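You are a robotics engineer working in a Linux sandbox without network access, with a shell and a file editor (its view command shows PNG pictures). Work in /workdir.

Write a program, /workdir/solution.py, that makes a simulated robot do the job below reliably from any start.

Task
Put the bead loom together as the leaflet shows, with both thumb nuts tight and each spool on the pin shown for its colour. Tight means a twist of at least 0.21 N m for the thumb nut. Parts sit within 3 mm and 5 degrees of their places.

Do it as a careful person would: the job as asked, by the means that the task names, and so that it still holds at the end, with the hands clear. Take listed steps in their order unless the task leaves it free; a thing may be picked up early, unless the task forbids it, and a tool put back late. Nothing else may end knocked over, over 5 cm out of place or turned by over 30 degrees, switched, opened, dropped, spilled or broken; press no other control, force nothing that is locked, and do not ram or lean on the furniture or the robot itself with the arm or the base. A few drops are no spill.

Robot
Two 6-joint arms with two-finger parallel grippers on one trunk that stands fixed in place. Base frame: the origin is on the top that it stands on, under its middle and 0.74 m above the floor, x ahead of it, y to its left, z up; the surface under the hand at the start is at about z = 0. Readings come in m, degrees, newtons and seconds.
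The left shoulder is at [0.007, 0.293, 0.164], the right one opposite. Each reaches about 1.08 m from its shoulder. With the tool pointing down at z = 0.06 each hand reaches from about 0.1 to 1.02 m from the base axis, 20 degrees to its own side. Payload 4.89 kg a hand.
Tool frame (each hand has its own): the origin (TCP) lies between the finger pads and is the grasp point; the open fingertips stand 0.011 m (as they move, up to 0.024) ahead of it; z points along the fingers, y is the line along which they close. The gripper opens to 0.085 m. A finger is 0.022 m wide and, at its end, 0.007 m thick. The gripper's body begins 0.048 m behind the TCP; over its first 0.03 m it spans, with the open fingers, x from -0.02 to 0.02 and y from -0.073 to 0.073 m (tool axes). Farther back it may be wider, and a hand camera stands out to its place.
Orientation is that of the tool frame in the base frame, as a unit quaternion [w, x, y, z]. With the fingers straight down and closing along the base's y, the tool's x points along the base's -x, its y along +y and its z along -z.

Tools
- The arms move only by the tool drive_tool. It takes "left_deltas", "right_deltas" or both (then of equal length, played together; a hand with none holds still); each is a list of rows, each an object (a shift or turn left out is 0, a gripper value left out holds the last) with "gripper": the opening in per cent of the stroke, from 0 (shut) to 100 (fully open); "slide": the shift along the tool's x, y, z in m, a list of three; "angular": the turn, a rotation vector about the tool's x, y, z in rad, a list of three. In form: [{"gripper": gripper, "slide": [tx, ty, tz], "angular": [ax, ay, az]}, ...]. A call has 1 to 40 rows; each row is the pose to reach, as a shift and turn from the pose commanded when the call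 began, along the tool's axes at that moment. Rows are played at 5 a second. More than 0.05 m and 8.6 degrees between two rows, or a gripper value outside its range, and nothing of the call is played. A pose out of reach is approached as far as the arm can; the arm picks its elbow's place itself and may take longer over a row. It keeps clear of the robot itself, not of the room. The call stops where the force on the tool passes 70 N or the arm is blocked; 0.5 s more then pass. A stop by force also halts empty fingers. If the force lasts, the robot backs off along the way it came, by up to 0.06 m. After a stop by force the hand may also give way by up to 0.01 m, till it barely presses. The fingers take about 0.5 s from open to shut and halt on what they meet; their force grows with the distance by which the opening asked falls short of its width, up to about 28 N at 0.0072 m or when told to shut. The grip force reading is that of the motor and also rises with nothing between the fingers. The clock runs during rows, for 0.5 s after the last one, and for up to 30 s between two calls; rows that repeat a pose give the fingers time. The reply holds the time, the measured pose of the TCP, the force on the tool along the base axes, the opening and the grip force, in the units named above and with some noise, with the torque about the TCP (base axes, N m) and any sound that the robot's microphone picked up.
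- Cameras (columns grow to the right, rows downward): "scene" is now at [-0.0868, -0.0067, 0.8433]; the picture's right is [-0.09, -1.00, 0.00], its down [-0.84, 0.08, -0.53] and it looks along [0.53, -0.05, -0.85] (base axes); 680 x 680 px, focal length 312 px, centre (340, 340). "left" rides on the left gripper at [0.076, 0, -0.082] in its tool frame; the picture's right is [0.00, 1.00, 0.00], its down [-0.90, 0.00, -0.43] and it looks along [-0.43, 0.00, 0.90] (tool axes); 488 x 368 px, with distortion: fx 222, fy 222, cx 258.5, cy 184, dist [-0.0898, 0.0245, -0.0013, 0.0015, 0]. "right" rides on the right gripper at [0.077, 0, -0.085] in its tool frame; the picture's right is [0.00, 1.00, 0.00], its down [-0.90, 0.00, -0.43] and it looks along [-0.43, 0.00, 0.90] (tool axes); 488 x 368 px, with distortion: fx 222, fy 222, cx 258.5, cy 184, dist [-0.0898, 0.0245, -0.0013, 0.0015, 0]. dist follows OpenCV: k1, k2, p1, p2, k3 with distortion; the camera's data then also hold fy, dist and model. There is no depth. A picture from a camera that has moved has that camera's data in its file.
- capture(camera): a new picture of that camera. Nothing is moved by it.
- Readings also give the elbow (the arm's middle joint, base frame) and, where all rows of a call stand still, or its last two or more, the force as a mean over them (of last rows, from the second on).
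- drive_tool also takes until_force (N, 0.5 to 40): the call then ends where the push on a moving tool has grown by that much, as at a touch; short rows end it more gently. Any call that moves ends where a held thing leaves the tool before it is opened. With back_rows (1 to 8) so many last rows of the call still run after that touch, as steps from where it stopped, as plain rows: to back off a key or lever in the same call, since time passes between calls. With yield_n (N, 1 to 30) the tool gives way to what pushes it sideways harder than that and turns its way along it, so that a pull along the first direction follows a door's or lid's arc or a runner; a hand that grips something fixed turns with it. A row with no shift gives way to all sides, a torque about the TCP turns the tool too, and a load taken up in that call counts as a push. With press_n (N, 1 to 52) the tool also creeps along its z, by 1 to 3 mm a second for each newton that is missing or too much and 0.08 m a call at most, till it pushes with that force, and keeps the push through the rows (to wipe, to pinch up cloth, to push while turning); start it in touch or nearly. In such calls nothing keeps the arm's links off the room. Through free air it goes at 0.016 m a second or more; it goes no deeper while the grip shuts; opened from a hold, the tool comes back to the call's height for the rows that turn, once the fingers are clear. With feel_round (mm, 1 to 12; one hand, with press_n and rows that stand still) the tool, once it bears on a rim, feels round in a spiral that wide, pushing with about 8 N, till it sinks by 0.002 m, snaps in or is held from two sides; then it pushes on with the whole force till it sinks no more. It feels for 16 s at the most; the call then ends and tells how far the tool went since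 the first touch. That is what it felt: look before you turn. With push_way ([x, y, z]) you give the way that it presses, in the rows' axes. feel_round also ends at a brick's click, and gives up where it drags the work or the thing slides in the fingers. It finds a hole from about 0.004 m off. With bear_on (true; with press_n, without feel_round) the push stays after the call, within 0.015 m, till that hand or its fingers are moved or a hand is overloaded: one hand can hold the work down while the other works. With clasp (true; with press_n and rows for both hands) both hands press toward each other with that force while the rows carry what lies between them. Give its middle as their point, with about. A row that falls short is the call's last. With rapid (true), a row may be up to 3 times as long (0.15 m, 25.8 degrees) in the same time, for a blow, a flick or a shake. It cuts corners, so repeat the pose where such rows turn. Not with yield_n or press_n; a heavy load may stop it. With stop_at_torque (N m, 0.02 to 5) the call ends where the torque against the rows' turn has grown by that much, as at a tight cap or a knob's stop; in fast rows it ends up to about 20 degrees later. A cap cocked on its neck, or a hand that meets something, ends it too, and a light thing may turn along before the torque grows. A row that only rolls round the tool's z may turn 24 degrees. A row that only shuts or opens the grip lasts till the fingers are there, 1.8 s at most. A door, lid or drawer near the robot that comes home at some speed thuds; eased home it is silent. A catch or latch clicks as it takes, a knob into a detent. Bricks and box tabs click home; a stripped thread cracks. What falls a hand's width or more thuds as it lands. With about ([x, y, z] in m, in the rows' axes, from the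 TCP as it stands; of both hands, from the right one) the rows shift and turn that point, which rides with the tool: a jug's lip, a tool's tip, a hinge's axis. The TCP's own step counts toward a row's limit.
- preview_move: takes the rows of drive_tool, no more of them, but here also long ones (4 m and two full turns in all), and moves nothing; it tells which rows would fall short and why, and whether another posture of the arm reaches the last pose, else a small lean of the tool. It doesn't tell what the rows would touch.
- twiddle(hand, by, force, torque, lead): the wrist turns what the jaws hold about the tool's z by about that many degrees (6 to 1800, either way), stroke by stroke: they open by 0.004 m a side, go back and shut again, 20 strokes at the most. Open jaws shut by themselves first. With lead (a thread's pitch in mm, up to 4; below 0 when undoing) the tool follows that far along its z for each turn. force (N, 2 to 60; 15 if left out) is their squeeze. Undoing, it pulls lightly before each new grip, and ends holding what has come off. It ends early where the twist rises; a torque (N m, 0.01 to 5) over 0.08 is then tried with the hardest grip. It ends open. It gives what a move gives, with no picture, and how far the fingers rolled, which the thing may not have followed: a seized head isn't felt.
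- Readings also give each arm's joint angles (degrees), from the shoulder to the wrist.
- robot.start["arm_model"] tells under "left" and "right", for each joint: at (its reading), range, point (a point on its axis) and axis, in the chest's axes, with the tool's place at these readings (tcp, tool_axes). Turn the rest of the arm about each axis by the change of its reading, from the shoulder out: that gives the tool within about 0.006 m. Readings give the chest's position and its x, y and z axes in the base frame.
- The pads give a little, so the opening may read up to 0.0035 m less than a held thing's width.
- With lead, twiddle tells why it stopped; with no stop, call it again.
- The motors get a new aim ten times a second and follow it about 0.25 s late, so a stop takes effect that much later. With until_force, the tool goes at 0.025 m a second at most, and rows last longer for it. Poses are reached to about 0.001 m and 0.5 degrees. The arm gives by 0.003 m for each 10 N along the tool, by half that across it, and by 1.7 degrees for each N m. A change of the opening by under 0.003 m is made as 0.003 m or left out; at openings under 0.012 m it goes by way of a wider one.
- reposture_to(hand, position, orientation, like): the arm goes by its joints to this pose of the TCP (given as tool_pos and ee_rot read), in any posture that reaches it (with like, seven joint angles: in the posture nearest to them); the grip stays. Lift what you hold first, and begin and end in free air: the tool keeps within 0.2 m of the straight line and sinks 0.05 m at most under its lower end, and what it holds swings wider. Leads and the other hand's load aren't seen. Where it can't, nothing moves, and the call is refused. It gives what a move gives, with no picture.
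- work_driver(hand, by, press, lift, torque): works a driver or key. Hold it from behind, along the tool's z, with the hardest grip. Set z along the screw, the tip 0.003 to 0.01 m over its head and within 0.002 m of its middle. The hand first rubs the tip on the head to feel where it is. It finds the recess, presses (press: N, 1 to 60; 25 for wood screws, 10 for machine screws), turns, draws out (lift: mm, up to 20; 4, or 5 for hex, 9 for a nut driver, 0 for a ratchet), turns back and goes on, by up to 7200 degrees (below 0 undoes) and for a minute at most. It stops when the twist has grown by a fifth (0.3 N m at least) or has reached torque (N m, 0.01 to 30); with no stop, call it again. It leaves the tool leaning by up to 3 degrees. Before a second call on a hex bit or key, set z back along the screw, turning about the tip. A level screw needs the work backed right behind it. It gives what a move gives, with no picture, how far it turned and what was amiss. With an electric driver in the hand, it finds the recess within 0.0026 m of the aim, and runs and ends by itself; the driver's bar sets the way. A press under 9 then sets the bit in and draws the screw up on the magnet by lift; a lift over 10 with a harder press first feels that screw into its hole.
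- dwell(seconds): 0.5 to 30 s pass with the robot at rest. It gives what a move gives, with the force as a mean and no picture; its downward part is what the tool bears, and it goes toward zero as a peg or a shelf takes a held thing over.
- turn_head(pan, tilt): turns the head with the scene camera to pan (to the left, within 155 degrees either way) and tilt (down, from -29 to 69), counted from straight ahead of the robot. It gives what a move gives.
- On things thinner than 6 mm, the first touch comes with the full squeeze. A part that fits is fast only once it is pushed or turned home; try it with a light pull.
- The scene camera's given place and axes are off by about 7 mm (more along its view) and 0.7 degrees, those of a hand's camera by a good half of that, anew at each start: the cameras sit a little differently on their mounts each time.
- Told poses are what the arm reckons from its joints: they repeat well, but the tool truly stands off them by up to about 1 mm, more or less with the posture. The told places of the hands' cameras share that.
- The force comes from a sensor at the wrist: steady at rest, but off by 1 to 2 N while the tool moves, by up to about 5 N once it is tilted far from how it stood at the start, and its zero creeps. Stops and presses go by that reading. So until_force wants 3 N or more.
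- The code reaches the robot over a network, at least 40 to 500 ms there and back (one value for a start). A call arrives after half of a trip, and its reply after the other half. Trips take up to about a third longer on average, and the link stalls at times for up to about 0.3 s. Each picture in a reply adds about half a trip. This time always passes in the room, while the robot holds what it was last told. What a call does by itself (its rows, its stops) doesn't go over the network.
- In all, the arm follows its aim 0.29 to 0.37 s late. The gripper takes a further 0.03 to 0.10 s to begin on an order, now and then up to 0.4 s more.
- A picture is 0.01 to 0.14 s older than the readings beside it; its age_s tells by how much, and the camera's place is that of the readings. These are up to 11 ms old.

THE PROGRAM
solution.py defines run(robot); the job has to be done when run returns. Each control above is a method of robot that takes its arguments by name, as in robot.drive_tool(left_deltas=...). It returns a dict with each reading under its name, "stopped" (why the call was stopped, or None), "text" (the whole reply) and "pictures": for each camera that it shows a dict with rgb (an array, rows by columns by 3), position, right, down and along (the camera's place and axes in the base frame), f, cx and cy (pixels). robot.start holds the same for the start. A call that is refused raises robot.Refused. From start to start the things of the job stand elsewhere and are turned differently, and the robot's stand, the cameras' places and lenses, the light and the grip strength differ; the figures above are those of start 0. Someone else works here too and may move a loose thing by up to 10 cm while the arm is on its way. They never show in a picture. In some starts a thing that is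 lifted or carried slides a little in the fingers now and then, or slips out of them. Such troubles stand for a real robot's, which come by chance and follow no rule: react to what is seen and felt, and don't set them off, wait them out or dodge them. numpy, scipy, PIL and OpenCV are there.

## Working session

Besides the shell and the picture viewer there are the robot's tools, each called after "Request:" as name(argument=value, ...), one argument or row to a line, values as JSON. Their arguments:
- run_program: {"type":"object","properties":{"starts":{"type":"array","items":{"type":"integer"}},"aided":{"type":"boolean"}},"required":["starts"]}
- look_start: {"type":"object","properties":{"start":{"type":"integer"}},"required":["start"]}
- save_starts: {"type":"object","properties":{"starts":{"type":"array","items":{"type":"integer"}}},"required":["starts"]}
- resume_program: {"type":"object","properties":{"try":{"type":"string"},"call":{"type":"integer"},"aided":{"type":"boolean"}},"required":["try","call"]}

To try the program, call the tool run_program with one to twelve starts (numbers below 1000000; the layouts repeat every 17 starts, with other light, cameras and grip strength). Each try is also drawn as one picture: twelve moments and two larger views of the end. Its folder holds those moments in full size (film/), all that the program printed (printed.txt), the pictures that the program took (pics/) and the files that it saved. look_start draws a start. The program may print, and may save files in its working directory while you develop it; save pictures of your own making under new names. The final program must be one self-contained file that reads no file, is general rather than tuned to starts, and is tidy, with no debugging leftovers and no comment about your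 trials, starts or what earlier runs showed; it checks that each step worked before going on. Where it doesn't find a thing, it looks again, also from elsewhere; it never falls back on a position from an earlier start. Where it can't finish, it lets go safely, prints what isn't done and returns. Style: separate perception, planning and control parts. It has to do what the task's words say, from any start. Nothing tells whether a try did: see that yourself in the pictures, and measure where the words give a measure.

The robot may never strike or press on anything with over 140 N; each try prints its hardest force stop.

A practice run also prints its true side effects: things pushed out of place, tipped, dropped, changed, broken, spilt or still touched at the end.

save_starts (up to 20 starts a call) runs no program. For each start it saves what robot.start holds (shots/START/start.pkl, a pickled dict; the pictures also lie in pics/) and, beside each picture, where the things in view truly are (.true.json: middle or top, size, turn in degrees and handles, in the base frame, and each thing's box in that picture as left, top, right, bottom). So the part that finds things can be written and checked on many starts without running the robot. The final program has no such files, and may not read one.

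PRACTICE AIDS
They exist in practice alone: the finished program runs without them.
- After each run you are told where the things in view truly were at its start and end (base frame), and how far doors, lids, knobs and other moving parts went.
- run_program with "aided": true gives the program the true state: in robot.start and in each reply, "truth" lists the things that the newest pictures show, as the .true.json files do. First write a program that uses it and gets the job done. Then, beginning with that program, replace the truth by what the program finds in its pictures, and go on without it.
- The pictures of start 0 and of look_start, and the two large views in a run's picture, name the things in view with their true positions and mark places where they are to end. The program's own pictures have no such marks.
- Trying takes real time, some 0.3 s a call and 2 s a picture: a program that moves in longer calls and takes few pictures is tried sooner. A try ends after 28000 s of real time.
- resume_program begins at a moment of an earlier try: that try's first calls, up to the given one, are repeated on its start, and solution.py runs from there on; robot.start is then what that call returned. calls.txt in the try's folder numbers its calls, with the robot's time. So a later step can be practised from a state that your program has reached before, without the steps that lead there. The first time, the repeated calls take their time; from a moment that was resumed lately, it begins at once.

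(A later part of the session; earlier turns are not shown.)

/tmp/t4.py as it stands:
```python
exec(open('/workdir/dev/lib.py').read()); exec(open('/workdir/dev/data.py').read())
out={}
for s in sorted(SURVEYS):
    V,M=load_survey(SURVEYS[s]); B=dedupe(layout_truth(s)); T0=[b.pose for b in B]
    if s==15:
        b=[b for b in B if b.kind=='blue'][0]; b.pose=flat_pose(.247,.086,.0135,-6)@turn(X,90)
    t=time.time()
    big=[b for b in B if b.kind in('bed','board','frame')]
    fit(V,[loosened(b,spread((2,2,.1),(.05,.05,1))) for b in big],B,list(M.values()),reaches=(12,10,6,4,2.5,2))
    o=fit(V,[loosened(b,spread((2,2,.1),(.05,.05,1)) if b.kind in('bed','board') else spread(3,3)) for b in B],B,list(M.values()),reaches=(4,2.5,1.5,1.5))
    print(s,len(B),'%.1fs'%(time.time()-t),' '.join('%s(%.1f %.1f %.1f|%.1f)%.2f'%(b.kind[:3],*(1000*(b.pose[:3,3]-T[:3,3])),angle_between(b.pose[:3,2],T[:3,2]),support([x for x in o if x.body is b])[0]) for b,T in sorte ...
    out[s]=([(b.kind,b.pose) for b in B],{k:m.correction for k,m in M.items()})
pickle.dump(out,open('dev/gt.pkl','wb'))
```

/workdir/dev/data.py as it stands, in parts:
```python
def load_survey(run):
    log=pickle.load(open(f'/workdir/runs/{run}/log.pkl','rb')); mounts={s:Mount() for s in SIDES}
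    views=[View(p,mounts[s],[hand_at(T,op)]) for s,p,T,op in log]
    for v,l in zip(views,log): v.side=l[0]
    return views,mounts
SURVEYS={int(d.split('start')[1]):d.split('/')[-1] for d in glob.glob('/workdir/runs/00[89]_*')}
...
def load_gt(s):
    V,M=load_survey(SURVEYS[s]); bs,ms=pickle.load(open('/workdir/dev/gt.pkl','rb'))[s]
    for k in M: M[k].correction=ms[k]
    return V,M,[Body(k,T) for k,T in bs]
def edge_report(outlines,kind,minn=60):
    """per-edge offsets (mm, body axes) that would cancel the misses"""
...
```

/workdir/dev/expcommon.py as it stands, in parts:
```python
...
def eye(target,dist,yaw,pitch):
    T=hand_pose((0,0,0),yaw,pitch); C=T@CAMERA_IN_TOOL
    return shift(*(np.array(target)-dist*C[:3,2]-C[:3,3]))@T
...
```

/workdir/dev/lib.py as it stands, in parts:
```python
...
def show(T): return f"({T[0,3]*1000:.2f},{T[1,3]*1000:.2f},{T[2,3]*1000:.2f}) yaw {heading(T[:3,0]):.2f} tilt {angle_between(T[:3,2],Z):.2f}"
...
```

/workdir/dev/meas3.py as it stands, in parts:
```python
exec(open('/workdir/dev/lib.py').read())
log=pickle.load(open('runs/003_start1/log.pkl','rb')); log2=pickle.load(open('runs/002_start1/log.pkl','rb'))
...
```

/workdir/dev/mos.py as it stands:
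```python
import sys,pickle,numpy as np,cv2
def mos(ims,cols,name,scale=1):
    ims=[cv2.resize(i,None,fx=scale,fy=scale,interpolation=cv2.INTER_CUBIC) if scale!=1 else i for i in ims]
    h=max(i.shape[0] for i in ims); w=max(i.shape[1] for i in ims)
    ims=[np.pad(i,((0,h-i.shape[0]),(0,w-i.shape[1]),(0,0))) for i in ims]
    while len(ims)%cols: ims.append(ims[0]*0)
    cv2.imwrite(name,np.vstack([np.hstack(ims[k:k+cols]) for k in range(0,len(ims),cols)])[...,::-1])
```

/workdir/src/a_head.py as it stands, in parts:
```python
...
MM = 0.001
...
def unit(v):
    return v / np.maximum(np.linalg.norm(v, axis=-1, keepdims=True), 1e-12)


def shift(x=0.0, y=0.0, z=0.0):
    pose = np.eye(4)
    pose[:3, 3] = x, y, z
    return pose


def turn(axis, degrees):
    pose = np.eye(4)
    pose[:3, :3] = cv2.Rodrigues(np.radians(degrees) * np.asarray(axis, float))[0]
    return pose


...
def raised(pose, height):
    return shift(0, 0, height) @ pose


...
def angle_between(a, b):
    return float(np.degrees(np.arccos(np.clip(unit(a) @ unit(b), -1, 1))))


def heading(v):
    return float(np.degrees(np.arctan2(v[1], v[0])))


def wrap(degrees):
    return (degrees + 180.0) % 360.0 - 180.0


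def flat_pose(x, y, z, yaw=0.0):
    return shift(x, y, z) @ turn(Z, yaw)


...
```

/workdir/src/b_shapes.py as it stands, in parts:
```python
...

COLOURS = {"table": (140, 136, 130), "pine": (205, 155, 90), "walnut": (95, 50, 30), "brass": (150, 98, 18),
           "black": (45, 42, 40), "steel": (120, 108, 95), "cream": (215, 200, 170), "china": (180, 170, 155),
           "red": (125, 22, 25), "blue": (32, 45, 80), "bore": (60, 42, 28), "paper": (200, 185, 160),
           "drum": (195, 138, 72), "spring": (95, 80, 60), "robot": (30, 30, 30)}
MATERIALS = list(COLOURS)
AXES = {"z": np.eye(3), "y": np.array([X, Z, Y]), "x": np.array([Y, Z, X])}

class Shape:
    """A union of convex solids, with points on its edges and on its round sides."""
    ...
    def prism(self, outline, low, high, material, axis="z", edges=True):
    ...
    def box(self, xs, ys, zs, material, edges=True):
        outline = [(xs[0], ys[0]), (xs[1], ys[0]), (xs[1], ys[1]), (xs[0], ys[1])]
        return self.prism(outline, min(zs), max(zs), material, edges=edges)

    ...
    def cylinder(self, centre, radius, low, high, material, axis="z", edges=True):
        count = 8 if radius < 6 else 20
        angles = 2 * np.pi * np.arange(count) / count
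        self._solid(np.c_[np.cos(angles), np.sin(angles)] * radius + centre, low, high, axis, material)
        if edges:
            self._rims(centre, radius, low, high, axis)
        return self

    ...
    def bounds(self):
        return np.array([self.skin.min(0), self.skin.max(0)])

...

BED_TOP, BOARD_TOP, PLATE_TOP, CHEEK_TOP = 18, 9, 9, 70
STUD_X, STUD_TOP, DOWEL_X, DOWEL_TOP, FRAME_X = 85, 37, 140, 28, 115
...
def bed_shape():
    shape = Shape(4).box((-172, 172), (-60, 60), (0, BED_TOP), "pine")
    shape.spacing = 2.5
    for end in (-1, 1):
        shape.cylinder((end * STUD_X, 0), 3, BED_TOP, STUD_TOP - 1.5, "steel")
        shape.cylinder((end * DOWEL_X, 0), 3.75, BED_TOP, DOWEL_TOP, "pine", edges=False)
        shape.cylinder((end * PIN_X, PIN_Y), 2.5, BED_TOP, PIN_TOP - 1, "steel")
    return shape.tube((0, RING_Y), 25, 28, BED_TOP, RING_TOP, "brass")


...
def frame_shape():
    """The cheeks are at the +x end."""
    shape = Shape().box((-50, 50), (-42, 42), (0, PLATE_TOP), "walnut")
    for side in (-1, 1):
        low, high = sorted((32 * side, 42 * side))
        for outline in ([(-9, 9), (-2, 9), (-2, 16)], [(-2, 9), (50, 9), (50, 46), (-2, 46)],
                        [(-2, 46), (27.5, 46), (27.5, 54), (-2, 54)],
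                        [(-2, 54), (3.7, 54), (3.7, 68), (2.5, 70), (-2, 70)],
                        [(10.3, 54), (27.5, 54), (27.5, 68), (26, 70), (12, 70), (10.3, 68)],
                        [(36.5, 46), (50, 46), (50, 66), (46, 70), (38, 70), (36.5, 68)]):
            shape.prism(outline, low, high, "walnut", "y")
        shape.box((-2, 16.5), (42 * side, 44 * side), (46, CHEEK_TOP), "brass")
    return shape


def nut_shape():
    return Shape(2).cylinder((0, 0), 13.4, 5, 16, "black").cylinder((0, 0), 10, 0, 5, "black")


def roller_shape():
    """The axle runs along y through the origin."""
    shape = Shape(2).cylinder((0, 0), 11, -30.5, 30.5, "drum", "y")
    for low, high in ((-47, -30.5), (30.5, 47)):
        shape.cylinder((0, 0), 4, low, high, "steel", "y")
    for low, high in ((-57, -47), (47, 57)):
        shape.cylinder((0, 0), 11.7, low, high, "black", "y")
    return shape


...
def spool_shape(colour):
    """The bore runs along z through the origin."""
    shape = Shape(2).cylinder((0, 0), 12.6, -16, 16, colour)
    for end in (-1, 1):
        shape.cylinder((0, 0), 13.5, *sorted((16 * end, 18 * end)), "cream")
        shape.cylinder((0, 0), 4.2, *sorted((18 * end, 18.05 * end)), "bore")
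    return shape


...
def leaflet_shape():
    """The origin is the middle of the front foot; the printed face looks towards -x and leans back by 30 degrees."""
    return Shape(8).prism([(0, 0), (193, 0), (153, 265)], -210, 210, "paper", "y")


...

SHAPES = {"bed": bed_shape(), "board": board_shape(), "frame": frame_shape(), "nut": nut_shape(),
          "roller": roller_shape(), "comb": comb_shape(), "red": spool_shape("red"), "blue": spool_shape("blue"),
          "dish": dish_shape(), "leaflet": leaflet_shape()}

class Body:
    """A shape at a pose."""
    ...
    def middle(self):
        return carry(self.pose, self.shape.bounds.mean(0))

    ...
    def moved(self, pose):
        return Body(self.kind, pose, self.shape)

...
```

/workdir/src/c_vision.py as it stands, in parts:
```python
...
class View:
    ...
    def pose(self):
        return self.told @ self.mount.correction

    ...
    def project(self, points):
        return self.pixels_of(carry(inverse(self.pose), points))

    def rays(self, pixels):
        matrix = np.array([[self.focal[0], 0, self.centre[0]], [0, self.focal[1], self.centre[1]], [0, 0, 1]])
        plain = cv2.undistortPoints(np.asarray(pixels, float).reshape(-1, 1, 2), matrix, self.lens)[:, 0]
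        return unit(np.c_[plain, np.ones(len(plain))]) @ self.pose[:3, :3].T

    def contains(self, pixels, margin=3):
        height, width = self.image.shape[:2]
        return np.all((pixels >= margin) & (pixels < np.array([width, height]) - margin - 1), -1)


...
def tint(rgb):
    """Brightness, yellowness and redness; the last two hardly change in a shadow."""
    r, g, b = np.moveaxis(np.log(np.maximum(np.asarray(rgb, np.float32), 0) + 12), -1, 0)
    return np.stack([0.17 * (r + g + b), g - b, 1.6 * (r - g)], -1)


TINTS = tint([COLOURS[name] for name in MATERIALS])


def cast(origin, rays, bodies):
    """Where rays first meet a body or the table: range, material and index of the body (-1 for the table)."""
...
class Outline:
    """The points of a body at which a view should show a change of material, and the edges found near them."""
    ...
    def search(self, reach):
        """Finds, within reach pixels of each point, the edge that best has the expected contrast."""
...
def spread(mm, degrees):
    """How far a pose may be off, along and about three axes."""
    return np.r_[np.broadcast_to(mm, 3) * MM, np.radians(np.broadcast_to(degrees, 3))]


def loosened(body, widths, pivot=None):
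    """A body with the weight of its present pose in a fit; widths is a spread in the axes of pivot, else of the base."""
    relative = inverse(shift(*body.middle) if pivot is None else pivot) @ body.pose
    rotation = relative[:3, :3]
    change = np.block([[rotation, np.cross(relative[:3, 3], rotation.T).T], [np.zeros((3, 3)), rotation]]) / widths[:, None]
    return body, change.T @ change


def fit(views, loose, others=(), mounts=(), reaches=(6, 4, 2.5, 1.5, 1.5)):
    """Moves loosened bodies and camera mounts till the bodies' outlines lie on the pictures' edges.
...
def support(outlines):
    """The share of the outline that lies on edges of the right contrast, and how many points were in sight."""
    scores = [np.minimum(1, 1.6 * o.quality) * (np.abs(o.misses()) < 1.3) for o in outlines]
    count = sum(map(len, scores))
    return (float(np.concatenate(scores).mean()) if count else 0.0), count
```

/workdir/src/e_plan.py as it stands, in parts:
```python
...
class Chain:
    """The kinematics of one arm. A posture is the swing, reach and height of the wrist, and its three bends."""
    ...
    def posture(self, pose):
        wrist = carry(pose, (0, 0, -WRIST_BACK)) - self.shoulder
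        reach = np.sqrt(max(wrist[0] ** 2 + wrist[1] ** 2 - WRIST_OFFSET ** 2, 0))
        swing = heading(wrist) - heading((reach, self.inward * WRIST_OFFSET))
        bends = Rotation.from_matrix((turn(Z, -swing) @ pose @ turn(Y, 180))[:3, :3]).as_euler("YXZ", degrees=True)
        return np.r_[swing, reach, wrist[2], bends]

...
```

```bash
cd /workdir; cat > /tmp/t6.py <<'EOF'
exec(open('/workdir/dev/lib.py').read()); exec(open('/workdir/dev/data.py').read())
allo=[]
for s in sorted(SURVEYS):
    V,M,B=load_gt(s); os_=[Outline(v,b,B) for v in V for b in B]; os_=[o for o in os_ if len(o.points)]
    for o in os_: o.search(2.5)
    allo+=os_
for k,n in (('bed',150),('board',300),('frame',260),('nut',60),('roller',100),('comb',100),('red',60),('dish',60),('leaflet',100)): edge_report(allo,k,n)
EOF
python3 /tmp/t6.py
```

```text
   bed edge -0.0 60.0 0.0 x 1143 [-0.   -0.64  0.86]
   bed edge -0.0 60.0 18.0 x 6606 [-0.   -0.45  0.42]
   bed edge -172.0 -0.0 0.0 y 885 [0.04 0.   1.36]
   bed edge -172.0 -0.0 18.0 y 1544 [ 0.36 -0.    0.36]
   bed edge -172.0 -60.0 9.0 z 177 [0.01 0.29 0.  ]
   bed edge 0.0 -60.0 0.0 x 2399 [0.   0.26 0.9 ]
   bed edge 0.0 -60.0 18.0 x 4112 [-0.    0.28  0.16]
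   bed edge 172.0 -60.0 9.0 z 174 [-0.21  0.36 -0.  ]
   bed edge 172.0 0.0 0.0 y 767 [-0.36  0.    1.09]
   bed edge 172.0 0.0 18.0 y 1610 [-0.37  0.    0.33]
   bed rim -0.0 -24.5 18.0 25.0 1632 [-0.22  0.64 -0.  ]
   bed rim -0.0 -24.5 18.0 28.0 2222 [ 0.09  0.91 -0.  ]
   bed rim -0.0 -24.5 24.0 25.0 1607 [-0.29 -0.41 -0.  ]
   bed rim -0.0 -24.5 24.0 28.0 3265 [ 0.    0.06 -0.  ]
   bed rim -38.0 36.0 47.0 2.5 325 [ 0.22  0.19 -0.  ]
   bed rim -85.0 0.0 35.5 3.0 351 [ 0.04 -0.41 -0.  ]
   bed rim 38.0 36.0 47.0 2.5 322 [ 0.25  0.04 -0.  ]
   bed rim 85.0 0.0 35.5 3.0 370 [ 0.05 -0.15 -0.  ]
   bed side 2.5 398 [ 0.25 -0.   -0.  ]
   bed side 28.0 210 [ 0.01 -0.   -0.  ]
   bed side 3.0 733 [ 0.07 -0.   -0.  ]
   board edge -0.0 110.0 9.0 x 4901 [ 0.   -0.3   0.35]
   board edge -120.0 -0.0 0.0 y 2532 [-0.05 -0.    0.81]
   board edge -120.0 -0.0 9.0 y 3425 [ 0.03  0.   -0.09]
   board edge 0.0 -110.0 0.0 x 2162 [ 0.    0.23 -0.74]
   board edge 0.0 -110.0 9.0 x 4751 [-0.    0.07  0.02]
   board edge 120.0 0.0 0.0 y 2278 [0.1  0.   0.77]
   board edge 120.0 0.0 9.0 y 3119 [-0.18 -0.    0.12]
   frame edge -0.0 42.0 0.0 x 3602 [-0.   -0.05  0.01]
   frame edge -0.0 42.0 9.0 x 2037 [-0.    0.1   0.18]
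   frame edge -2.0 -42.0 27.5 z 1072 [-0.24 -0.06 -0.  ]
   frame edge -2.0 -42.0 58.0 z 378 [-0.11 -0.08  0.  ]
   frame edge -2.0 -44.0 58.0 z 330 [0.09 0.24 0.  ]
   frame edge -2.0 42.0 27.5 z 863 [-0.22  0.01  0.  ]
   frame edge -2.0 42.0 58.0 z 540 [-0.05  0.02  0.  ]
   frame edge -2.0 42.0 62.0 z 340 [-0.05 -0.01 -0.  ]
   frame edge -2.0 44.0 58.0 z 391 [ 0.1  -0.15  0.  ]
   frame edge -5.5 -42.0 12.5 x 402 [ 0.06 -0.04 -0.06]
   frame edge -5.5 42.0 12.5 x 355 [ 0.05  0.08 -0.05]
   frame edge -50.0 -42.0 4.5 z 375 [ 0.22  0.14 -0.  ]
   frame edge -50.0 0.0 0.0 y 4509 [0.17 0.   0.17]
   frame edge -50.0 0.0 9.0 y 2593 [-0.11 -0.   -0.24]
   frame edge -50.0 42.0 4.5 z 320 [ 0.2  -0.18 -0.  ]
   frame edge 0.0 -42.0 0.0 x 2706 [-0.   -0.07  0.29]
   frame edge 0.0 -42.0 9.0 x 2050 [ 0.   -0.08  0.12]
   frame edge 16.5 44.0 58.0 z 525 [-0.09 -0.16 -0.  ]
   frame edge 19.0 -42.0 70.0 x 428 [-0.    0.12 -0.31]
   frame edge 19.0 42.0 70.0 x 455 [ 0.   -0.09 -0.12]
   frame edge 36.5 -42.0 57.0 z 483 [ 0.45  0.22 -0.  ]
   frame edge 36.5 32.0 57.0 z 381 [ 0.42  0.19 -0.  ]
   frame edge 36.5 42.0 57.0 z 450 [ 0.47 -0.13 -0.  ]
   frame edge 42.0 -42.0 70.0 x 274 [-0.    0.13 -0.45]
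   frame edge 42.0 42.0 70.0 x 278 [-0.   -0.04 -0.4 ]
   frame edge 50.0 -0.0 0.0 y 933 [ 0.1 -0.   0.4]
   frame edge 50.0 -0.0 9.0 y 2545 [ 0.18 -0.   -0.2 ]
   frame edge 50.0 -32.0 27.5 z 1341 [-0.07 -0.1   0.  ]
   frame edge 50.0 -32.0 56.0 z 684 [-0.01 -0.11  0.  ]
   frame edge 50.0 -37.0 66.0 y 440 [ 0.21  0.   -0.52]
   frame edge 50.0 -42.0 27.5 z 765 [-0.19  0.05  0.  ]
   frame edge 50.0 -42.0 56.0 z 411 [-0.07  0.14  0.  ]
   frame edge 50.0 32.0 27.5 z 1021 [-0.03  0.26 -0.  ]
   frame edge 50.0 32.0 56.0 z 525 [-0.    0.19 -0.  ]
   frame edge 50.0 37.0 66.0 y 508 [ 0.16  0.   -0.42]
   frame edge 50.0 42.0 27.5 z 1198 [-0.07 -0.12  0.  ]
   frame edge 50.0 42.0 4.5 z 326 [ 0.02 -0.11  0.  ]
   frame edge 50.0 42.0 56.0 z 683 [-0.02 -0.15  0.  ]
   frame edge 7.2 -42.0 70.0 x 274 [ 0.    0.16 -0.39]
   frame edge 7.2 -44.0 70.0 x 330 [-0.   -0.   -0.45]
   frame edge 7.2 42.0 70.0 x 459 [-0.   -0.16 -0.17]
   frame edge 7.2 44.0 46.0 x 358 [-0.   -0.3   0.68]
   frame edge 7.2 44.0 70.0 x 338 [-0.   -0.12 -0.16]
   nut rim -0.0 0.0 0.0 10.0 383 [-0.3  -0.01 -0.  ]
   nut rim -0.0 0.0 16.0 13.4 4976 [ 0.19 -0.53 -0.  ]
   nut rim -0.0 0.0 5.0 13.4 2689 [ 0.01  0.78 -0.  ]
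   nut side 13.4 1640 [ 0.24 -0.   -0.  ]
   roller rim -0.0 -30.5 -0.0 11.0 1758 [-0.41 -0.13 -0.  ]
   roller rim -0.0 -30.5 0.0 4.0 444 [-0.35 -0.22 -0.  ]
   roller rim -0.0 -47.0 -0.0 11.7 1745 [-0.72  0.24 -0.  ]
   roller rim -0.0 -47.0 0.0 4.0 208 [-0.21  0.58 -0.  ]
   roller rim -0.0 -57.0 -0.0 11.7 1734 [-0.87  0.12 -0.  ]
   roller rim -0.0 30.5 -0.0 11.0 1091 [ 0.01  0.11 -0.  ]
   roller rim -0.0 47.0 -0.0 11.7 1081 [-0.35 -0.01 -0.  ]
   roller rim -0.0 47.0 0.0 4.0 651 [-0.12 -0.42 -0.  ]
   roller rim -0.0 57.0 -0.0 11.7 1732 [-0.27 -0.22 -0.  ]
   roller side 11.0 6209 [ 0.11 -0.   -0.  ]
   roller side 11.7 1933 [-0.09 -0.   -0.  ]
   roller side 4.0 1890 [-0.07 -0.   -0.  ]
   comb edge -2.5 -0.0 0.0 y 2107 [-0.05  0.    0.15]
   comb edge -2.5 -0.0 26.0 y 1915 [-0.02 -0.    0.16]
   comb edge -2.5 -41.5 13.0 z 839 [ 0.08  0.05 -0.  ]
   comb edge -2.5 41.5 13.0 z 669 [-0.1  -0.17 -0.  ]
   comb edge 0.0 -41.5 0.0 x 183 [-0.    0.26  0.3 ]
   comb edge 0.0 -41.5 26.0 x 104 [-0.   -0.08 -0.01]
   comb edge 0.0 41.5 26.0 x 154 [-0.   -0.22 -0.27]
   comb edge 2.5 -41.5 13.0 z 714 [-0.15  0.07 -0.  ]
   comb edge 2.5 0.0 0.0 y 2095 [-0.06  0.   -0.06]
   comb edge 2.5 0.0 26.0 y 1705 [-0.02 -0.    0.21]
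   comb edge 2.5 41.5 13.0 z 603 [ 0.19 -0.27 -0.  ]
   comb rim -0.0 -36.0 28.5 2.9 520 [-0.17  0.04 -0.  ]
   comb rim -0.0 36.0 28.5 2.9 474 [ 0.02 -0.36 -0.  ]
   comb side 2.9 5942 [ 0.06 -0.   -0.  ]
   red rim -0.0 0.0 -16.0 12.6 196 [ 0.04  0.12 -0.  ]
   red rim -0.0 0.0 -17.0 13.5 924 [-0.31  0.99 -0.  ]
   red rim -0.0 0.0 17.0 13.5 3759 [ 0.24 -0.01 -0.  ]
   red rim -0.0 0.0 18.0 4.2 1900 [-0.45 -0.6  -0.  ]
   red side 12.6 1138 [ 0.23 -0.   -0.  ]
   red side 13.5 166 [ 0.2 -0.  -0. ]
   red side 4.2 116 [-0.41 -0.   -0.  ]
   dish rim 0.0 0.0 0.0 23.8 620 [-0.23  0.38 -0.  ]
   dish rim 0.0 0.0 20.0 23.8 2013 [ 0.17 -0.29 -0.  ]
   dish side 23.8 826 [-0.02 -0.   -0.  ]
   leaflet edge 0.0 0.0 0.0 y 4712 [ 0.05  0.   -0.06]
   leaflet edge 153.0 0.0 265.0 y 147 [-0.01 -0.   -0.13]
   leaflet edge 76.5 -210.0 132.5 z 734 [-0.06 -0.08  0.03]
   leaflet edge 76.5 210.0 132.5 z 639 [ 0.03  0.24 -0.02]
   leaflet edge 96.5 -210.0 0.0 x 441 [ 0.   -0.01 -0.21]
   leaflet edge 96.5 210.0 0.0 x 381 [ 0.   -0.13 -0.24]
```

```bash
cd /workdir; python3 - <<'EOF'
p='/workdir/src/b_shapes.py'; s=open(p).read()
s=s.replace("BED_TOP, BOARD_TOP, PLATE_TOP, CHEEK_TOP = 18, 9, 9, 70","BED_TOP, BOARD_TOP, PLATE_TOP, CHEEK_TOP = 18, 9, 10, 70.4")
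a=s.index('    shape = Shape().box((-50, 50)'); b=s.index('def nut_shape')
s=s[:a]+'''    shape = Shape().box((-50, 50), (-42, 42), (0.8, PLATE_TOP), "walnut")
    for side in (-1, 1):
        low, high = sorted((32 * side, 42 * side))
        for outline in ([(-9, 10), (-2, 10), (-2, 17)], [(-2, 10), (50, 10), (50, 46.5), (-2, 46.5)],
                        [(-2, 46.5), (27.3, 46.5), (27.3, 54.5), (-2, 54.5)],
                        [(-2, 54.5), (3.7, 54.5), (3.7, 68.4), (2.5, CHEEK_TOP), (-2, CHEEK_TOP)],
                        [(10.3, 54.5), (27.3, 54.5), (27.3, 68.4), (26, CHEEK_TOP), (12, CHEEK_TOP), (10.3, 68.4)],
                        [(36.8, 46.5), (50, 46.5), (50, 66.3), (46, CHEEK_TOP), (38, CHEEK_TOP), (36.8, 68.4)]):
            shape.prism(outline, low, high, "walnut", "y")
        shape.box((-2, 16.5), (42 * side, 44 * side), (47, CHEEK_TOP), "brass")
    return shape


'''+s[b:]
s=s.replace('Shape(2).cylinder((0, 0), 13.4, 5, 16, "black").cylinder((0, 0), 10, 0, 5, "black")','Shape(2).cylinder((0, 0), 13.6, 6, 16, "black").cylinder((0, 0), 9.8, 0, 6, "black")')
s=s.replace('[(0, 0), (193, 0), (153, 265)]','[(0, 6.5), (4, 0), (193, 0), (149.5, 265)]')
s=s.replace('box((-172, 172), (-60, 60), (0, BED_TOP), "pine")','box((-171.8, 171.8), (-59.8, 59.8), (0.7, BED_TOP), "pine")')
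s=s.replace('cylinder((0, 0), 12.6, -16, 16, colour)','cylinder((0, 0), 12.9, -16, 16, colour)').replace('13.5, *sorted((16 * end','13.8, *sorted((16 * end').replace('4.2, *sorted((18','3.8, *sorted((18')
s=s.replace('shape.cylinder((0, 0), 11.7, low','shape.cylinder((0, 0), 11.5, low')
open(p,'w').write(s)
EOF
sed -i 's/print(s,len(B).*/print(s,len(B),"%.1f"%(time.time()-t),end="; ")/' /tmp/t4.py; python3 /tmp/t4.py
cat > /tmp/t7.py <<'EOF'
exec(open('/workdir/dev/lib.py').read()); exec(open('/workdir/dev/data.py').read())
acc={}; t0=time.time(); n=0
for s in sorted(SURVEYS):
    V,M,B=load_gt(s)
    for v in V[1:]:
        h,w=v.image.shape[:2]; px=np.stack(np.meshgrid(np.arange(0,w,2)+.5,np.arange(0,h,2)+.5),-1); eye=v.pose[:3,3]; rays=v.rays(px)
        r,m,o=cast(eye,rays,B+v.blockers); P=eye+r[:,None]*rays; n+=1
        area=((P[:,0]>.1)&(P[:,0]<.52)&(np.abs(P[:,1])<.56)&(np.hypot(P[:,0]-.06,np.abs(P[:,1])-.42)>.12)).reshape(h//2,w//2)
        m=m.reshape(h//2,w//2).astype(np.uint8); seen=tint(cv2.resize(v.image,(w//2,h//2),interpolation=cv2.INTER_AREA))
        off=(seen-TINTS[m]).astype(np.float32); ground=(m<=1)&area
        g=np.median(off[ground],0); off-=g
        wt=(ground&(np.linalg.norm(off[...,1:],axis=2)<.25)).astype(np.float32)
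        fill=cv2.GaussianBlur(off[...,0]*wt,(0,0),12)/(cv2.GaussianBlur(wt,(0,0),12)+1e-4)
        lum=np.where(wt>0,off[...,0],fill); ill=cv2.medianBlur(np.clip(lum*100+128,0,255).astype(np.uint8),31)/100-1.28
        nt=seen-g; nt[...,0]-=ill
        k=np.ones((2,2),np.uint8); pure=(cv2.erode(m,k)==cv2.dilate(m,k))&area
        for i,name in enumerate(MATERIALS):
            sel=pure&(m==i)
            if sel.any(): a=nt[sel]; acc.setdefault(name,[]).append(a[::max(1,len(a)//300)])
print((time.time()-t0)/n)
for k,a in acc.items():
    a=np.concatenate(a); print(k.ljust(7),'model',np.round(TINTS[MATERIALS.index(k)],2),*[np.round(np.percentile(a[:,c],[3,16,50,84,97]),2) for c in range(3)])
EOF
python3 /tmp/t7.py
```

```text
0 15 2.7; 1 15 2.8; 2 15 2.8; 3 15 2.8; 4 15 2.7; 5 15 2.7; 6 15 2.8; 7 15 2.8; 8 15 2.8; 9 15 2.7; 10 15 2.5; 11 15 2.7; 12 15 2.6; 14 15 2.6; 15 15 2.7; 16 15 2.8; 0.08420180231332779
table   model [2.55 0.04 0.04] [2.43 2.52 2.55 2.57 2.61] [0.03 0.04 0.05 0.07 0.12] [0.02 0.04 0.05 0.07 0.12]
pine    model [2.57 0.49 0.42] [2.34 2.54 2.59 2.65 2.71] [0.2  0.3  0.4  0.45 0.5 ] [0.03 0.19 0.35 0.42 0.48]
walnut  model [2.13 0.39 0.87] [1.79 2.04 2.26 2.36 2.5 ] [0.19 0.31 0.4  0.48 0.56] [0.4  0.57 0.66 0.72 0.82]
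brass   model [2.24 1.3  0.62] [1.98 2.14 2.27 2.38 2.5 ] [0.44 0.68 1.03 1.34 1.46] [0.39 0.5  0.71 0.78 0.88]
black   model [2.04 0.04 0.09] [1.85 2.02 2.18 2.34 2.45] [0.05 0.06 0.09 0.23 0.38] [0.08 0.12 0.16 0.29 0.41]
steel   model [2.44 0.11 0.15] [2.16 2.29 2.42 2.57 2.73] [0.05 0.11 0.21 0.42 0.49] [0.08 0.16 0.27 0.41 0.47]
cream   model [2.72 0.15 0.11] [2.58 2.69 2.76 2.82 2.88] [-0.01  0.03  0.12  0.17  0.22] [-0.03  0.    0.09  0.19  0.23]
china   model [2.65 0.09 0.09] [2.27 2.44 2.59 2.7  2.78] [0.1  0.11 0.14 0.22 0.43] [0.12 0.14 0.16 0.25 0.42]
red     model [ 2.05 -0.08  2.23] [1.87 1.98 2.12 2.22 2.39] [-0.01  0.04  0.13  0.28  0.39] [0.55 1.16 1.59 1.71 1.78]
blue    model [ 2.1  -0.48 -0.41] [1.91 2.   2.11 2.34 2.48] [-0.45 -0.4  -0.25 -0.04  0.12] [-0.54 -0.4  -0.17  0.09  0.23]
bore    model [2.03 0.3  0.46] [1.9  2.06 2.25 2.5  2.68] [0.1  0.16 0.23 0.3  0.39] [0.08 0.16 0.24 0.32 0.41]
paper   model [2.68 0.14 0.12] [2.1  2.24 2.64 2.75 2.91] [0.08 0.11 0.14 0.35 0.46] [0.   0.1  0.15 0.44 0.54]
drum    model [2.51 0.58 0.52] [2.29 2.46 2.59 2.68 2.74] [0.35 0.44 0.49 0.53 0.58] [0.2  0.4  0.46 0.52 0.57]
spring  model [2.29 0.25 0.24] [2.21 2.31 2.44 2.56 2.67] [0.09 0.18 0.31 0.45 0.64] [0.11 0.22 0.32 0.41 0.51]
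robot   model [1.91 0.   0.  ] [1.41 1.68 1.93 2.31 2.63] [0.02 0.05 0.09 0.15 0.25] [0.03 0.07 0.13 0.21 0.33]
```

```bash
cd /workdir; python3 - <<'EOF'
p='/workdir/src/b_shapes.py'; s=open(p).read()
a=s.index('COLOURS = {'); b=s.index('AXES = {')
s=s[:a]+'''# Brightness, yellowness and redness of each material in even light, and how much they scatter.
LOOKS = {"table": ((2.55, 0.05, 0.05), (0.06, 0.035, 0.04)), "pine": ((2.59, 0.39, 0.33), (0.08, 0.09, 0.13)),
         "walnut": ((2.22, 0.40, 0.68), (0.16, 0.09, 0.09)), "brass": ((2.27, 1.05, 0.68), (0.13, 0.28, 0.13)),
         "black": ((2.15, 0.08, 0.14), (0.14, 0.07, 0.08)), "steel": ((2.42, 0.18, 0.22), (0.15, 0.13, 0.12)),
         "cream": ((2.76, 0.11, 0.09), (0.07, 0.07, 0.09)), "china": ((2.61, 0.13, 0.16), (0.13, 0.05, 0.06)),
         "red": ((2.12, 0.12, 1.55), (0.13, 0.12, 0.27)), "blue": ((2.14, -0.27, -0.22), (0.16, 0.16, 0.2)),
         "bore": ((2.20, 0.23, 0.24), (0.2, 0.08, 0.09)), "paper": ((2.72, 0.12, 0.12), (0.2, 0.1, 0.1)),
         "drum": ((2.56, 0.49, 0.46), (0.11, 0.06, 0.08)), "spring": ((2.40, 0.30, 0.30), (0.13, 0.14, 0.1)),
         "robot": ((1.90, 0.07, 0.10), (0.3, 0.1, 0.1))}
MATERIALS = list(LOOKS)
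TINTS, SCATTERS = np.array(list(LOOKS.values()), np.float32).transpose(1, 0, 2)
'''+s[b:]
s=s.replace('''SHAPES = {"bed"''','''def shoulder_shape():
    """An arm's base; its shoulder stands out along +y."""
    return Shape(50).cylinder((0, 0), 78, 0, 230, "robot").cylinder((0, 164), 68, 0, 210, "robot", "y")


SHAPES = {"bed"''').replace('"leaflet": leaflet_shape()}','"leaflet": leaflet_shape(), "shoulder": shoulder_shape()}')
s+='''

def spins(axis, step):
    return [turn(axis, angle) for angle in range(0, 360, step)]


def rest(up, yaw_span, doubt):
    """A way to lie: the turn that brings a direction of the part upward, the yaws that differ, and how unusual it is."""
    return Rest(turn(unit(np.cross(up, Z) + 1e-9 * X), angle_between(np.array(up, float), Z)), yaw_span, doubt)


Rest = namedtuple("Rest", "turn yaw_span doubt")
SPOOL_RESTS = [rest(Z, 0, 0), rest(X, 180, 0.05)]
RESTS = {"frame": [rest(Z, 360, 0)] + [rest(up, 360, 0.1) for up in (X, Y, -Y, -Z)],
         "nut": [rest(Z, 0, 0), rest(-Z, 0, 0.05), rest(X, 360, 0.1)],
         "roller": [rest(Z, 180, 0)], "comb": [rest(Z, 180, 0), rest(X, 360, 0.1)],
         "red": SPOOL_RESTS, "blue": SPOOL_RESTS, "dish": [rest(Z, 0, 0), rest(-Z, 0, 0.1), rest(X, 360, 0.1)]}
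'''
open(p,'w').write(s)
p='/workdir/src/c_vision.py'; s=open(p).read()
s=s.replace('TINTS = tint([COLOURS[name] for name in MATERIALS])\n\n\n','')
open(p,'w').write(s)
EOF
cat > src/d_search.py <<'EOF'


# ======================================================================================================
# Perception: searching the pictures for things
# ======================================================================================================

CELL = 4 * MM
CHART = np.stack(np.meshgrid(np.arange(0.0, 0.68, CELL), np.arange(-0.64, 0.64, CELL), indexing="ij"), -1)
MARKS = {"frame": ["walnut"], "nut": ["black"], "roller": ["black"], "comb": ["brass"], "red": ["red"], "blue": ["blue"],
         "dish": ["china"]}
LYING = spread((8, 8, 0.1), (0.05, 0.05, 4))
SETTLING = spread((5, 5, 3), (12, 12, 10))


def in_work_area(points):
    x, y = points[..., 0], np.abs(points[..., 1])
    return (x > 0.07) & (x < 0.6) & (y < 0.58) & (np.hypot(x - 0.06, y - 0.42) > 0.09)


def ground_under(places, bodies):
    """The heights of what lies uppermost at these places."""
    sky = np.r_[np.mean(places, 0)[:2], 6.0]
    rays = unit(np.c_[np.asarray(places)[:, :2], np.zeros(len(places))] - sky)
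    return sky[2] + cast(sky, rays, bodies)[0] * rays[:, 2]


class Survey:
    """A view at half size, beside what it should show if only the known bodies were there."""

    def __init__(self, view, known):
        height, width = view.image.shape[:2]
        self.view, self.size = view, (height // 2, width // 2)
        self.rays = view.rays(np.stack(np.meshgrid(np.arange(0.5, width, 2), np.arange(0.5, height, 2)), -1))
        self.tints = tint(cv2.resize(view.image, self.size[::-1], interpolation=cv2.INTER_AREA))
        self.range, self.material = np.full(self.size, 99.0, np.float32), np.zeros(self.size, np.uint8)
        self.add(list(known) + view.blockers)
        self.inside = in_work_area(view.pose[:3, 3] + self.range[..., None] * self.rays.reshape(*self.size, 3))

    def add(self, bodies):
        reach, material, _ = (a.reshape(self.size) for a in cast(self.view.pose[:3, 3], self.rays, bodies))
        self.material, self.range = np.where(reach < self.range, material, self.material), np.minimum(reach, self.range)

    def shows(self, *names):
        """Where one of these materials is expected, give or take a pixel."""
        return cv2.dilate(np.isin(self.material, [MATERIALS.index(n) for n in names]).astype(np.uint8), np.ones((3, 3))) > 0

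    @functools.cached_property
    def likelihoods(self):
        """The log-likelihood of each material, with the colour cast and the shadows taken out."""
        off = self.tints - TINTS[self.material]
        ground = self.inside & (self.material <= MATERIALS.index("pine"))
        colour_cast = np.median(off[ground], 0) if ground.any() else np.zeros(3, np.float32)
        off -= colour_cast
        plain = (ground & (np.linalg.norm(off[..., 1:], axis=2) < 0.25)).astype(np.float32)
        around = cv2.GaussianBlur(off[..., 0] * plain, (0, 0), 12) / (cv2.GaussianBlur(plain, (0, 0), 12) + 1e-4)
        light = np.clip(128 + 100 * np.where(plain > 0, off[..., 0], around), 0, 255).astype(np.uint8)
        even = self.tints - colour_cast
        even[..., 0] -= (cv2.medianBlur(light, 35) - 128.0) / 100
        squares = np.sum(((even[:, :, None] - TINTS) / SCATTERS) ** 2, -1)
        return -5.5 * np.log1p(squares / 8) - np.log(SCATTERS).sum(1)

    def evidence(self):
        """For each pixel and material, from -1 to 1, whether that material explains it better than the known bodies do."""
        expected = np.stack([self.shows(name) for name in MATERIALS], -1)
        gain = np.tanh((self.likelihoods - np.where(expected, self.likelihoods, -99).max(-1, keepdims=True)) / 4)
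        return gain * ~self.shows("robot", "paper")[..., None]

    def cells(self, points):
        """The pixels that show the points, as an index, and whether each point is in plain sight."""
        pixels = self.view.project(points)
        column, row = np.moveaxis(np.clip((pixels + 0.5) / 2, 0, np.array(self.size[::-1]) - 1).astype(int), -1, 0)
        unhidden = np.linalg.norm(points - self.view.pose[:3, 3], axis=-1) < self.range[row, column] + 8 * MM
        return (row, column), self.view.contains(pixels, 1) & unhidden


def chart(surveys, images, height):
    """The mean of the images as seen from above, on a level at that height; not-a-number pixels are left out."""
    total, count = np.zeros(CHART.shape[:2], np.float32), np.full(CHART.shape[:2], 0.5, np.float32)
    for survey, image in zip(surveys, images):
        index, seen = survey.cells(np.dstack([CHART, np.full(CHART.shape[:2], height)]))
        seen &= np.isfinite(image[index])
        total, count = total + np.where(seen, image[index], 0), count + seen
    return (total / count).astype(np.float32)


def best_rectangle(values, size, yaws, allowed):
    """The flat pose at which a rectangle's rim best parts high values inside it from low ones outside."""
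    half = int(np.hypot(*size) / 2 / CELL) + 6
    offsets = np.stack(np.meshgrid(*[np.arange(-half, half + 1) * CELL] * 2, indexing="ij"), -1)
    best = -np.inf, None
    for yaw in yaws:
        beyond = np.max(np.abs(offsets @ turn(Z, yaw)[:2, :2]) - np.divide(size, 2), -1)
        inner, outer = (beyond < 0) & (beyond > -0.02), (beyond > 0) & (beyond < 0.012)
        scores = cv2.filter2D(values, -1, inner / inner.sum() - outer / outer.sum(), borderType=cv2.BORDER_CONSTANT)
        index = np.unravel_index(np.argmax(np.where(allowed, scores, -np.inf)), scores.shape)
        best = max(best, (scores[index], flat_pose(*CHART[index], 0, yaw)), key=lambda entry: entry[0])
    return best[1]


def colourfulness(survey):
    """From -1 for the grey table to 1 for wood."""
    warmth = survey.tints[..., 1] + survey.tints[..., 2]
    grey = np.percentile(warmth[survey.inside & (survey.material == 0)], 20)
    return np.clip((warmth - grey - 0.2) / 0.12, -1, 1)


def find_boards(surveys):
    wood = chart(surveys, map(colourfulness, surveys), BOARD_TOP * MM)
    return [Body("board", best_rectangle(wood, (0.24, 0.22), range(45, 135, 3), side * CHART[..., 1] > 0.15))
            for side in (1, -1)]


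def find_bed(surveys, boards):
    """The bed's outline; which way round it lies is still open."""
    wood = chart(surveys, map(colourfulness, surveys), BED_TOP * MM)
    wood[ground_under(CHART.reshape(-1, 2), boards).reshape(wood.shape) > MM] = -0.5
    return Body("bed", best_rectangle(wood, (0.344, 0.12), range(0, 180, 3), in_work_area(CHART)))


def find_leaflet(surveys):
    """The leaflet, by the bright margin along its foot."""
    images = []
    for survey in surveys:
        grey = colourfulness(survey) < 0.5
        brightness = survey.tints[..., 0] - np.median(survey.tints[survey.inside & grey & (survey.material == 0), 0])
        images.append(np.where(grey, np.clip(brightness, -0.12, 0.2), np.nan))
    allowed = (CHART[..., 0] > 0.3) & (np.abs(CHART[..., 1]) < 0.3)
    return Body("leaflet", best_rectangle(chart(surveys, images, 0.01), (0.012, 0.42), range(-12, 13), allowed) @ shift(-0.008))


def turn_bed_right(views, bed, others):
    """Of the two ways round, keeps the one whose ring and pins the pictures show."""
    def shown(pose):
        outlines = [Outline(view, bed.moved(pose), others) for view in views]
        for outline in outlines:
            outline.search(2.5)
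        return support(outlines)[0]
    bed.pose = max((bed.pose, bed.pose @ turn(Z, 180)), key=shown)


def facing_points(body, eye):
    """Points spread evenly over the side of a body that faces the eye, their materials, and the area each stands for."""
    size = body.shape.bounds[1] - body.shape.bounds[0]
    spacing = np.sqrt(size @ np.roll(size, 1) / 200)
    ahead = unit(body.middle - eye)
    across = unit(np.cross(ahead, (0.6, 0.8, 0.0)))
    steps = np.arange(-body.radius, body.radius, spacing)
    targets = body.middle + steps[:, None, None] * across + steps[:, None] * np.cross(ahead, across)
    rays = unit(targets.reshape(-1, 3) - eye)
    reach, material, owner = cast(eye, rays, [body])
    return (eye + reach[:, None] * rays)[owner == 0], material[owner == 0], spacing ** 2


def weigh(body, shifts, surveys, evidence):
    """For each shift of a body, the evidence summed over its visible area in all views; and that area."""
    total, area = np.zeros(len(shifts)), np.zeros(len(shifts))
    for survey, gains in zip(surveys, evidence):
        if survey.view.contains(survey.view.project(body.middle), -25):
            points, material, share = facing_points(body, survey.view.pose[:3, 3])
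            index, seen = survey.cells(points + shifts[:, None])
            total, area = total + share * np.sum(gains[(*index, material)] * seen, 1), area + share * seen.sum(1)
    return total, area


def peaks(values, count, apart):
    values, found = values.copy(), []
    while len(found) < count and values.max() > (0.25 * found[0][0] if found else 0.02):
        index = np.unravel_index(np.argmax(values), values.shape)
        found.append((values[index], CHART[index]))
        values[np.linalg.norm(CHART - CHART[index], axis=2) < apart] = 0
    return [place for _, place in found]


def resting(kind, orientation, place, ground):
    """A body that lies turned like this on a level, with its middle over the place."""
    body = Body(kind, orientation)
    return body.moved(shift(*(place[:2] - body.middle[:2]), ground - body.bottom) @ orientation)


def guesses_near(kind, place, rests, surveys, evidence, known):
    """For each way to lie, the body near the place that best explains the evidence, with its score."""
    radius = Body(kind, np.eye(4)).radius
    steps = np.arange(-6, 7) * (radius / 9 if kind != "roller" else 2 * MM)
    grid = np.stack(np.meshgrid(steps, steps, [0.0]), -1).reshape(-1, 3)
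    grounds = np.unique(np.round(ground_under(place + grid[:, :2] * 1.5, known) / 0.009)) * 0.009
    shifts = np.concatenate([grid + ground * Z for ground in grounds[:3]])
    guesses = []
    for way in rests:
        options = []
        for yaw in np.arange(0, (way.yaw_span or 1) * (2 if kind == "roller" else 1), 8 if kind in ("roller", "comb") else 20):
            orientation = turn(Z, yaw) @ way.turn
            centre = place + (0.052 * orientation[:2, 1] if kind == "roller" else 0)
            body = resting(kind, orientation, centre, 0.0)
            totals, _ = weigh(body, shifts, surveys, evidence)
            options.append((totals.max() * (1 - way.doubt), body.moved(shift(*shifts[totals.argmax()]) @ body.pose), way))
        guesses.append(max(options, key=lambda option: option[0]))
    return guesses


def settle(body, views, known):
    """Fits a loose body freely; if it then nearly lies flat on something, fits it again as doing so."""
    outlines = fit(views, [loosened(body, SETTLING)], known, reaches=(6, 4, 2.5, 1.5))
    up = body.pose[2, :3]
    if body.kind in ("nut", "dish", "red", "blue", "roller"):
        axis = Y if body.kind == "roller" else Z
        ups = [unit(up - axis * (up @ axis))] + ([] if body.kind == "roller" else [Z, -Z])
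    else:
        ups = [*np.eye(3), *-np.eye(3)]
    nearest = body.pose[:3, :3] @ max(ups, key=lambda u: u @ up)
    level = resting(body.kind, rest(nearest, 0, 0).turn @ body.pose, body.middle, 0.0)
    ground = min((0.0, *ground_under([body.middle], known), BOARD_TOP * MM), key=lambda z: abs(z - body.bottom))
    if angle_between(nearest, Z) < (9 if body.radius < 0.035 or body.kind == "comb" else 3) and abs(ground - body.bottom) < 4 * MM:
        body.pose = raised(level.pose, ground)
        outlines = fit(views, [loosened(body, LYING)], known, reaches=(2.5, 1.5))
    return outlines


def find_part(kind, surveys, known, region=True):
    """The part of that kind which best explains what the known bodies leave unexplained; None if there is none."""
    evidence = [survey.evidence() for survey in surveys]
    marks = [np.maximum(gains[..., MATERIALS.index(MARKS[kind][0])], 0) for gains in evidence]
    values = np.maximum(*(chart(surveys, marks, height) for height in (0.012, 0.03))) * (in_work_area(CHART) & region)
    values = cv2.GaussianBlur(values, (0, 0), 5 if kind == "frame" else 4 if kind in ("comb", "dish") else 2)
    places = peaks(values, 6 if kind == "roller" else 4, 0.07 if kind == "frame" else 0.03)
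    for rests in (RESTS[kind][:1], RESTS[kind]):
        guesses = [g for place in places for g in guesses_near(kind, place, rests, surveys, evidence, known)]
        results = []
        for _, body, way in sorted(guesses, key=lambda guess: -guess[0])[:3]:
            share, count = support(settle(body, [survey.view for survey in surveys], known))
            (total,), (area,) = weigh(body, np.zeros((1, 3)), surveys, evidence)
            results.append((total * share * (1 - way.doubt), total / max(area, 1e-9), share, body))
        if results:
            _, mean, share, body = max(results, key=lambda result: result[0])
            body.info = [(round(r[0] * 1e6), round(r[1], 2), round(r[2], 2)) for r in results]
            if len(rests) == len(RESTS[kind]):
                return body
    return None
EOF
cat > /tmp/t8.py <<'EOF'
exec(open('/workdir/dev/lib.py').read()); exec(open('/workdir/dev/data.py').read())
def shoulder(side,T):
    ch=Chain(np.array([.06,.42 if side=='left' else -.42,.164]))
    return Body('shoulder',flat_pose(*ch.shoulder[:2],0,ch.posture(T)[0]+90-90*ch.inward))
for s in map(int,sys.argv[1:]):
    _,_,G=load_gt(s); V,M=load_survey(SURVEYS[s])
    for v in V: v.blockers.append(shoulder(v.side,v.blockers[0].pose))
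    t=time.time()
    S=[Survey(v,[]) for v in V]; boards=find_boards(S); bed=find_bed(S,boards); leaf=find_leaflet(S)
    def err(b):
        g=min((g for g in G if g.kind==b.kind),key=lambda g:np.linalg.norm(g.middle-b.middle)); ax=1 if b.kind=='roller' else 2
        e=angle_between(g.pose[:3,ax],b.pose[:3,ax]); y=wrap(heading(g.pose[:3,0])-heading(b.pose[:3,0]))
        if b.kind in('roller','red','blue'): e=min(e,180-e)
        if b.kind in('comb','board'): y=wrap(2*y)/2
        return '%s %.1f/%.0f%s'%(b.kind,np.linalg.norm(g.middle-b.middle)*1000,e,'/%.0f'%y if b.kind in('bed','board','frame','comb','leaflet') else '')
    print(s,'coarse',[err(b) for b in boards+[bed,leaf]],'%.1fs'%(time.time()-t))
    K=boards+[bed,leaf]
    fit(V,[loosened(b,LYING) for b in boards+[bed]],K,list(M.values()),reaches=(12,10,6,4)); turn_bed_right(V,bed,K[:2])
    fit(V,[loosened(leaf,spread((10,20,.1),(.05,.05,3)))],K,reaches=(14,10,6,4))
    fit(V,[loosened(b,LYING) for b in K],K,list(M.values()),reaches=(4,2.5,1.5,1.5))
    print('   fine',[err(b) for b in K],'%.1fs'%(time.time()-t))
    S=[Survey(v,K) for v in V]
    for k in ('frame','frame','roller','roller','comb','comb','red','blue','dish','nut','nut'):
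        t1=time.time(); b=find_part(k,S,K)
        if b is None: print('   none',k); continue
        print('    ',err(b),b.info,'%.1fs'%(time.time()-t1)); K.append(b)
        for x in S: x.add([b])
EOF
python3 /tmp/t8.py 4 12
```

```text
4 coarse ['board 4.0/0/0', 'board 2.7/0/-0', 'bed 9.2/0/2', 'leaflet 5.2/1/1'] 1.2s
   fine ['board 0.1/0/0', 'board 0.2/0/0', 'bed 0.2/0/0', 'leaflet 1.6/1/-0'] 2.1s
     frame 1.1/0/-0 [(23799, np.float64(0.55), 0.78), (14793, np.float64(0.5), 0.52), (20224, np.float64(0.6), 0.82)] 11.2s
     frame 0.6/0/-0 [(20222, np.float64(0.6), 0.82), (20214, np.float64(0.6), 0.81), (20224, np.float64(0.6), 0.82)] 10.6s
     roller 0.4/1 [(2236, np.float64(0.31), 0.57), (264, np.float64(0.2), 0.25), (193, np.float64(0.27), 0.22)] 3.1s
     roller 300.4/8 [(264, np.float64(0.2), 0.25), (193, np.float64(0.27), 0.22), (220, np.float64(0.3), 0.28)] 2.7s
     comb 0.3/0/-0 [(2454, np.float64(0.49), 0.74), (1955, np.float64(0.54), 0.68), (1958, np.float64(0.54), 0.68)] 5.5s
     comb 0.2/2/-0 [(1955, np.float64(0.54), 0.68), (1958, np.float64(0.54), 0.68), (1977, np.float64(0.55), 0.68)] 4.7s
     red 1.1/1 [(3094, np.float64(0.6), 0.9), (463, np.float64(0.36), 0.62), (-8, np.float64(-0.03), 0.13)] 0.9s
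     blue 1.2/0 [(203, np.float64(0.4), 0.14), (1169, np.float64(0.59), 0.96), (-12, np.float64(-0.03), 0.09)] 1.2s
     dish 1.6/0 [(3331, np.float64(0.57), 0.6), (2999, np.float64(0.57), 0.6), (1729, np.float64(0.67), 0.35)] 1.9s
     nut 0.9/2 [(3820, np.float64(0.83), 0.95), (3528, np.float64(0.84), 0.95), (2449, np.float64(0.69), 0.82)] 1.8s
     nut 0.4/0 [(2449, np.float64(0.69), 0.82), (2314, np.float64(0.71), 0.82), (673, np.float64(0.95), 0.28)] 1.6s
12 coarse ['board 2.0/0/0', 'board 1.3/0/0', 'bed 3.5/0/1', 'leaflet 304.2/0/0'] 1.1s
   fine ['board 0.0/0/-0', 'board 0.1/0/0', 'bed 0.0/0/-0', 'leaflet 317.7/0/-0'] 2.0s
     frame 10.3/0/-0 [(19377, np.float64(0.61), 0.58), (6063, np.float64(0.49), 0.28), (3571, np.float64(0.49), 0.18)] 9.0s
     frame 198.4/91/-93 [(3537, np.float64(0.43), 0.2), (4059, np.float64(0.44), 0.23), (4505, np.float64(0.47), 0.28)] 7.2s
     roller 297.3/74 [(1824, np.float64(0.66), 0.24), (1311, np.float64(0.54), 0.2), (1397, np.float64(0.62), 0.2)] 4.1s
     roller 342.5/11 [(834, np.float64(0.46), 0.22), (542, np.float64(0.42), 0.16), (335, np.float64(0.19), 0.16)] 5.3s
     comb 6.0/4/1 [(601, np.float64(0.48), 0.17), (607, np.float64(0.53), 0.16), (2160, np.float64(0.55), 0.71)] 12.1s
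     comb 202.8/122/-2 [(850, np.float64(0.38), 0.19), (601, np.float64(0.48), 0.17), (607, np.float64(0.53), 0.16)] 14.7s
     red 276.3/89 [(331, np.float64(0.62), 0.11), (321, np.float64(0.63), 0.11), (439, np.float64(0.69), 0.16)] 1.6s
     blue 511.2/74 [(277, np.float64(0.41), 0.14), (145, np.float64(0.33), 0.1), (197, np.float64(0.22), 0.29)] 1.8s
     dish 574.3/9 [(565, np.float64(0.7), 0.11), (669, np.float64(0.71), 0.13), (591, np.float64(0.71), 0.12)] 2.1s
     nut 6.9/90 [(2100, np.float64(0.77), 0.72), (1924, np.float64(0.73), 0.72), (1459, np.float64(0.81), 0.62)] 1.9s
     nut 0.7/1 [(1652, np.float64(0.67), 0.97), (566, np.float64(0.75), 0.34), (532, np.float64(0.69), 0.35)] 2.0s
```

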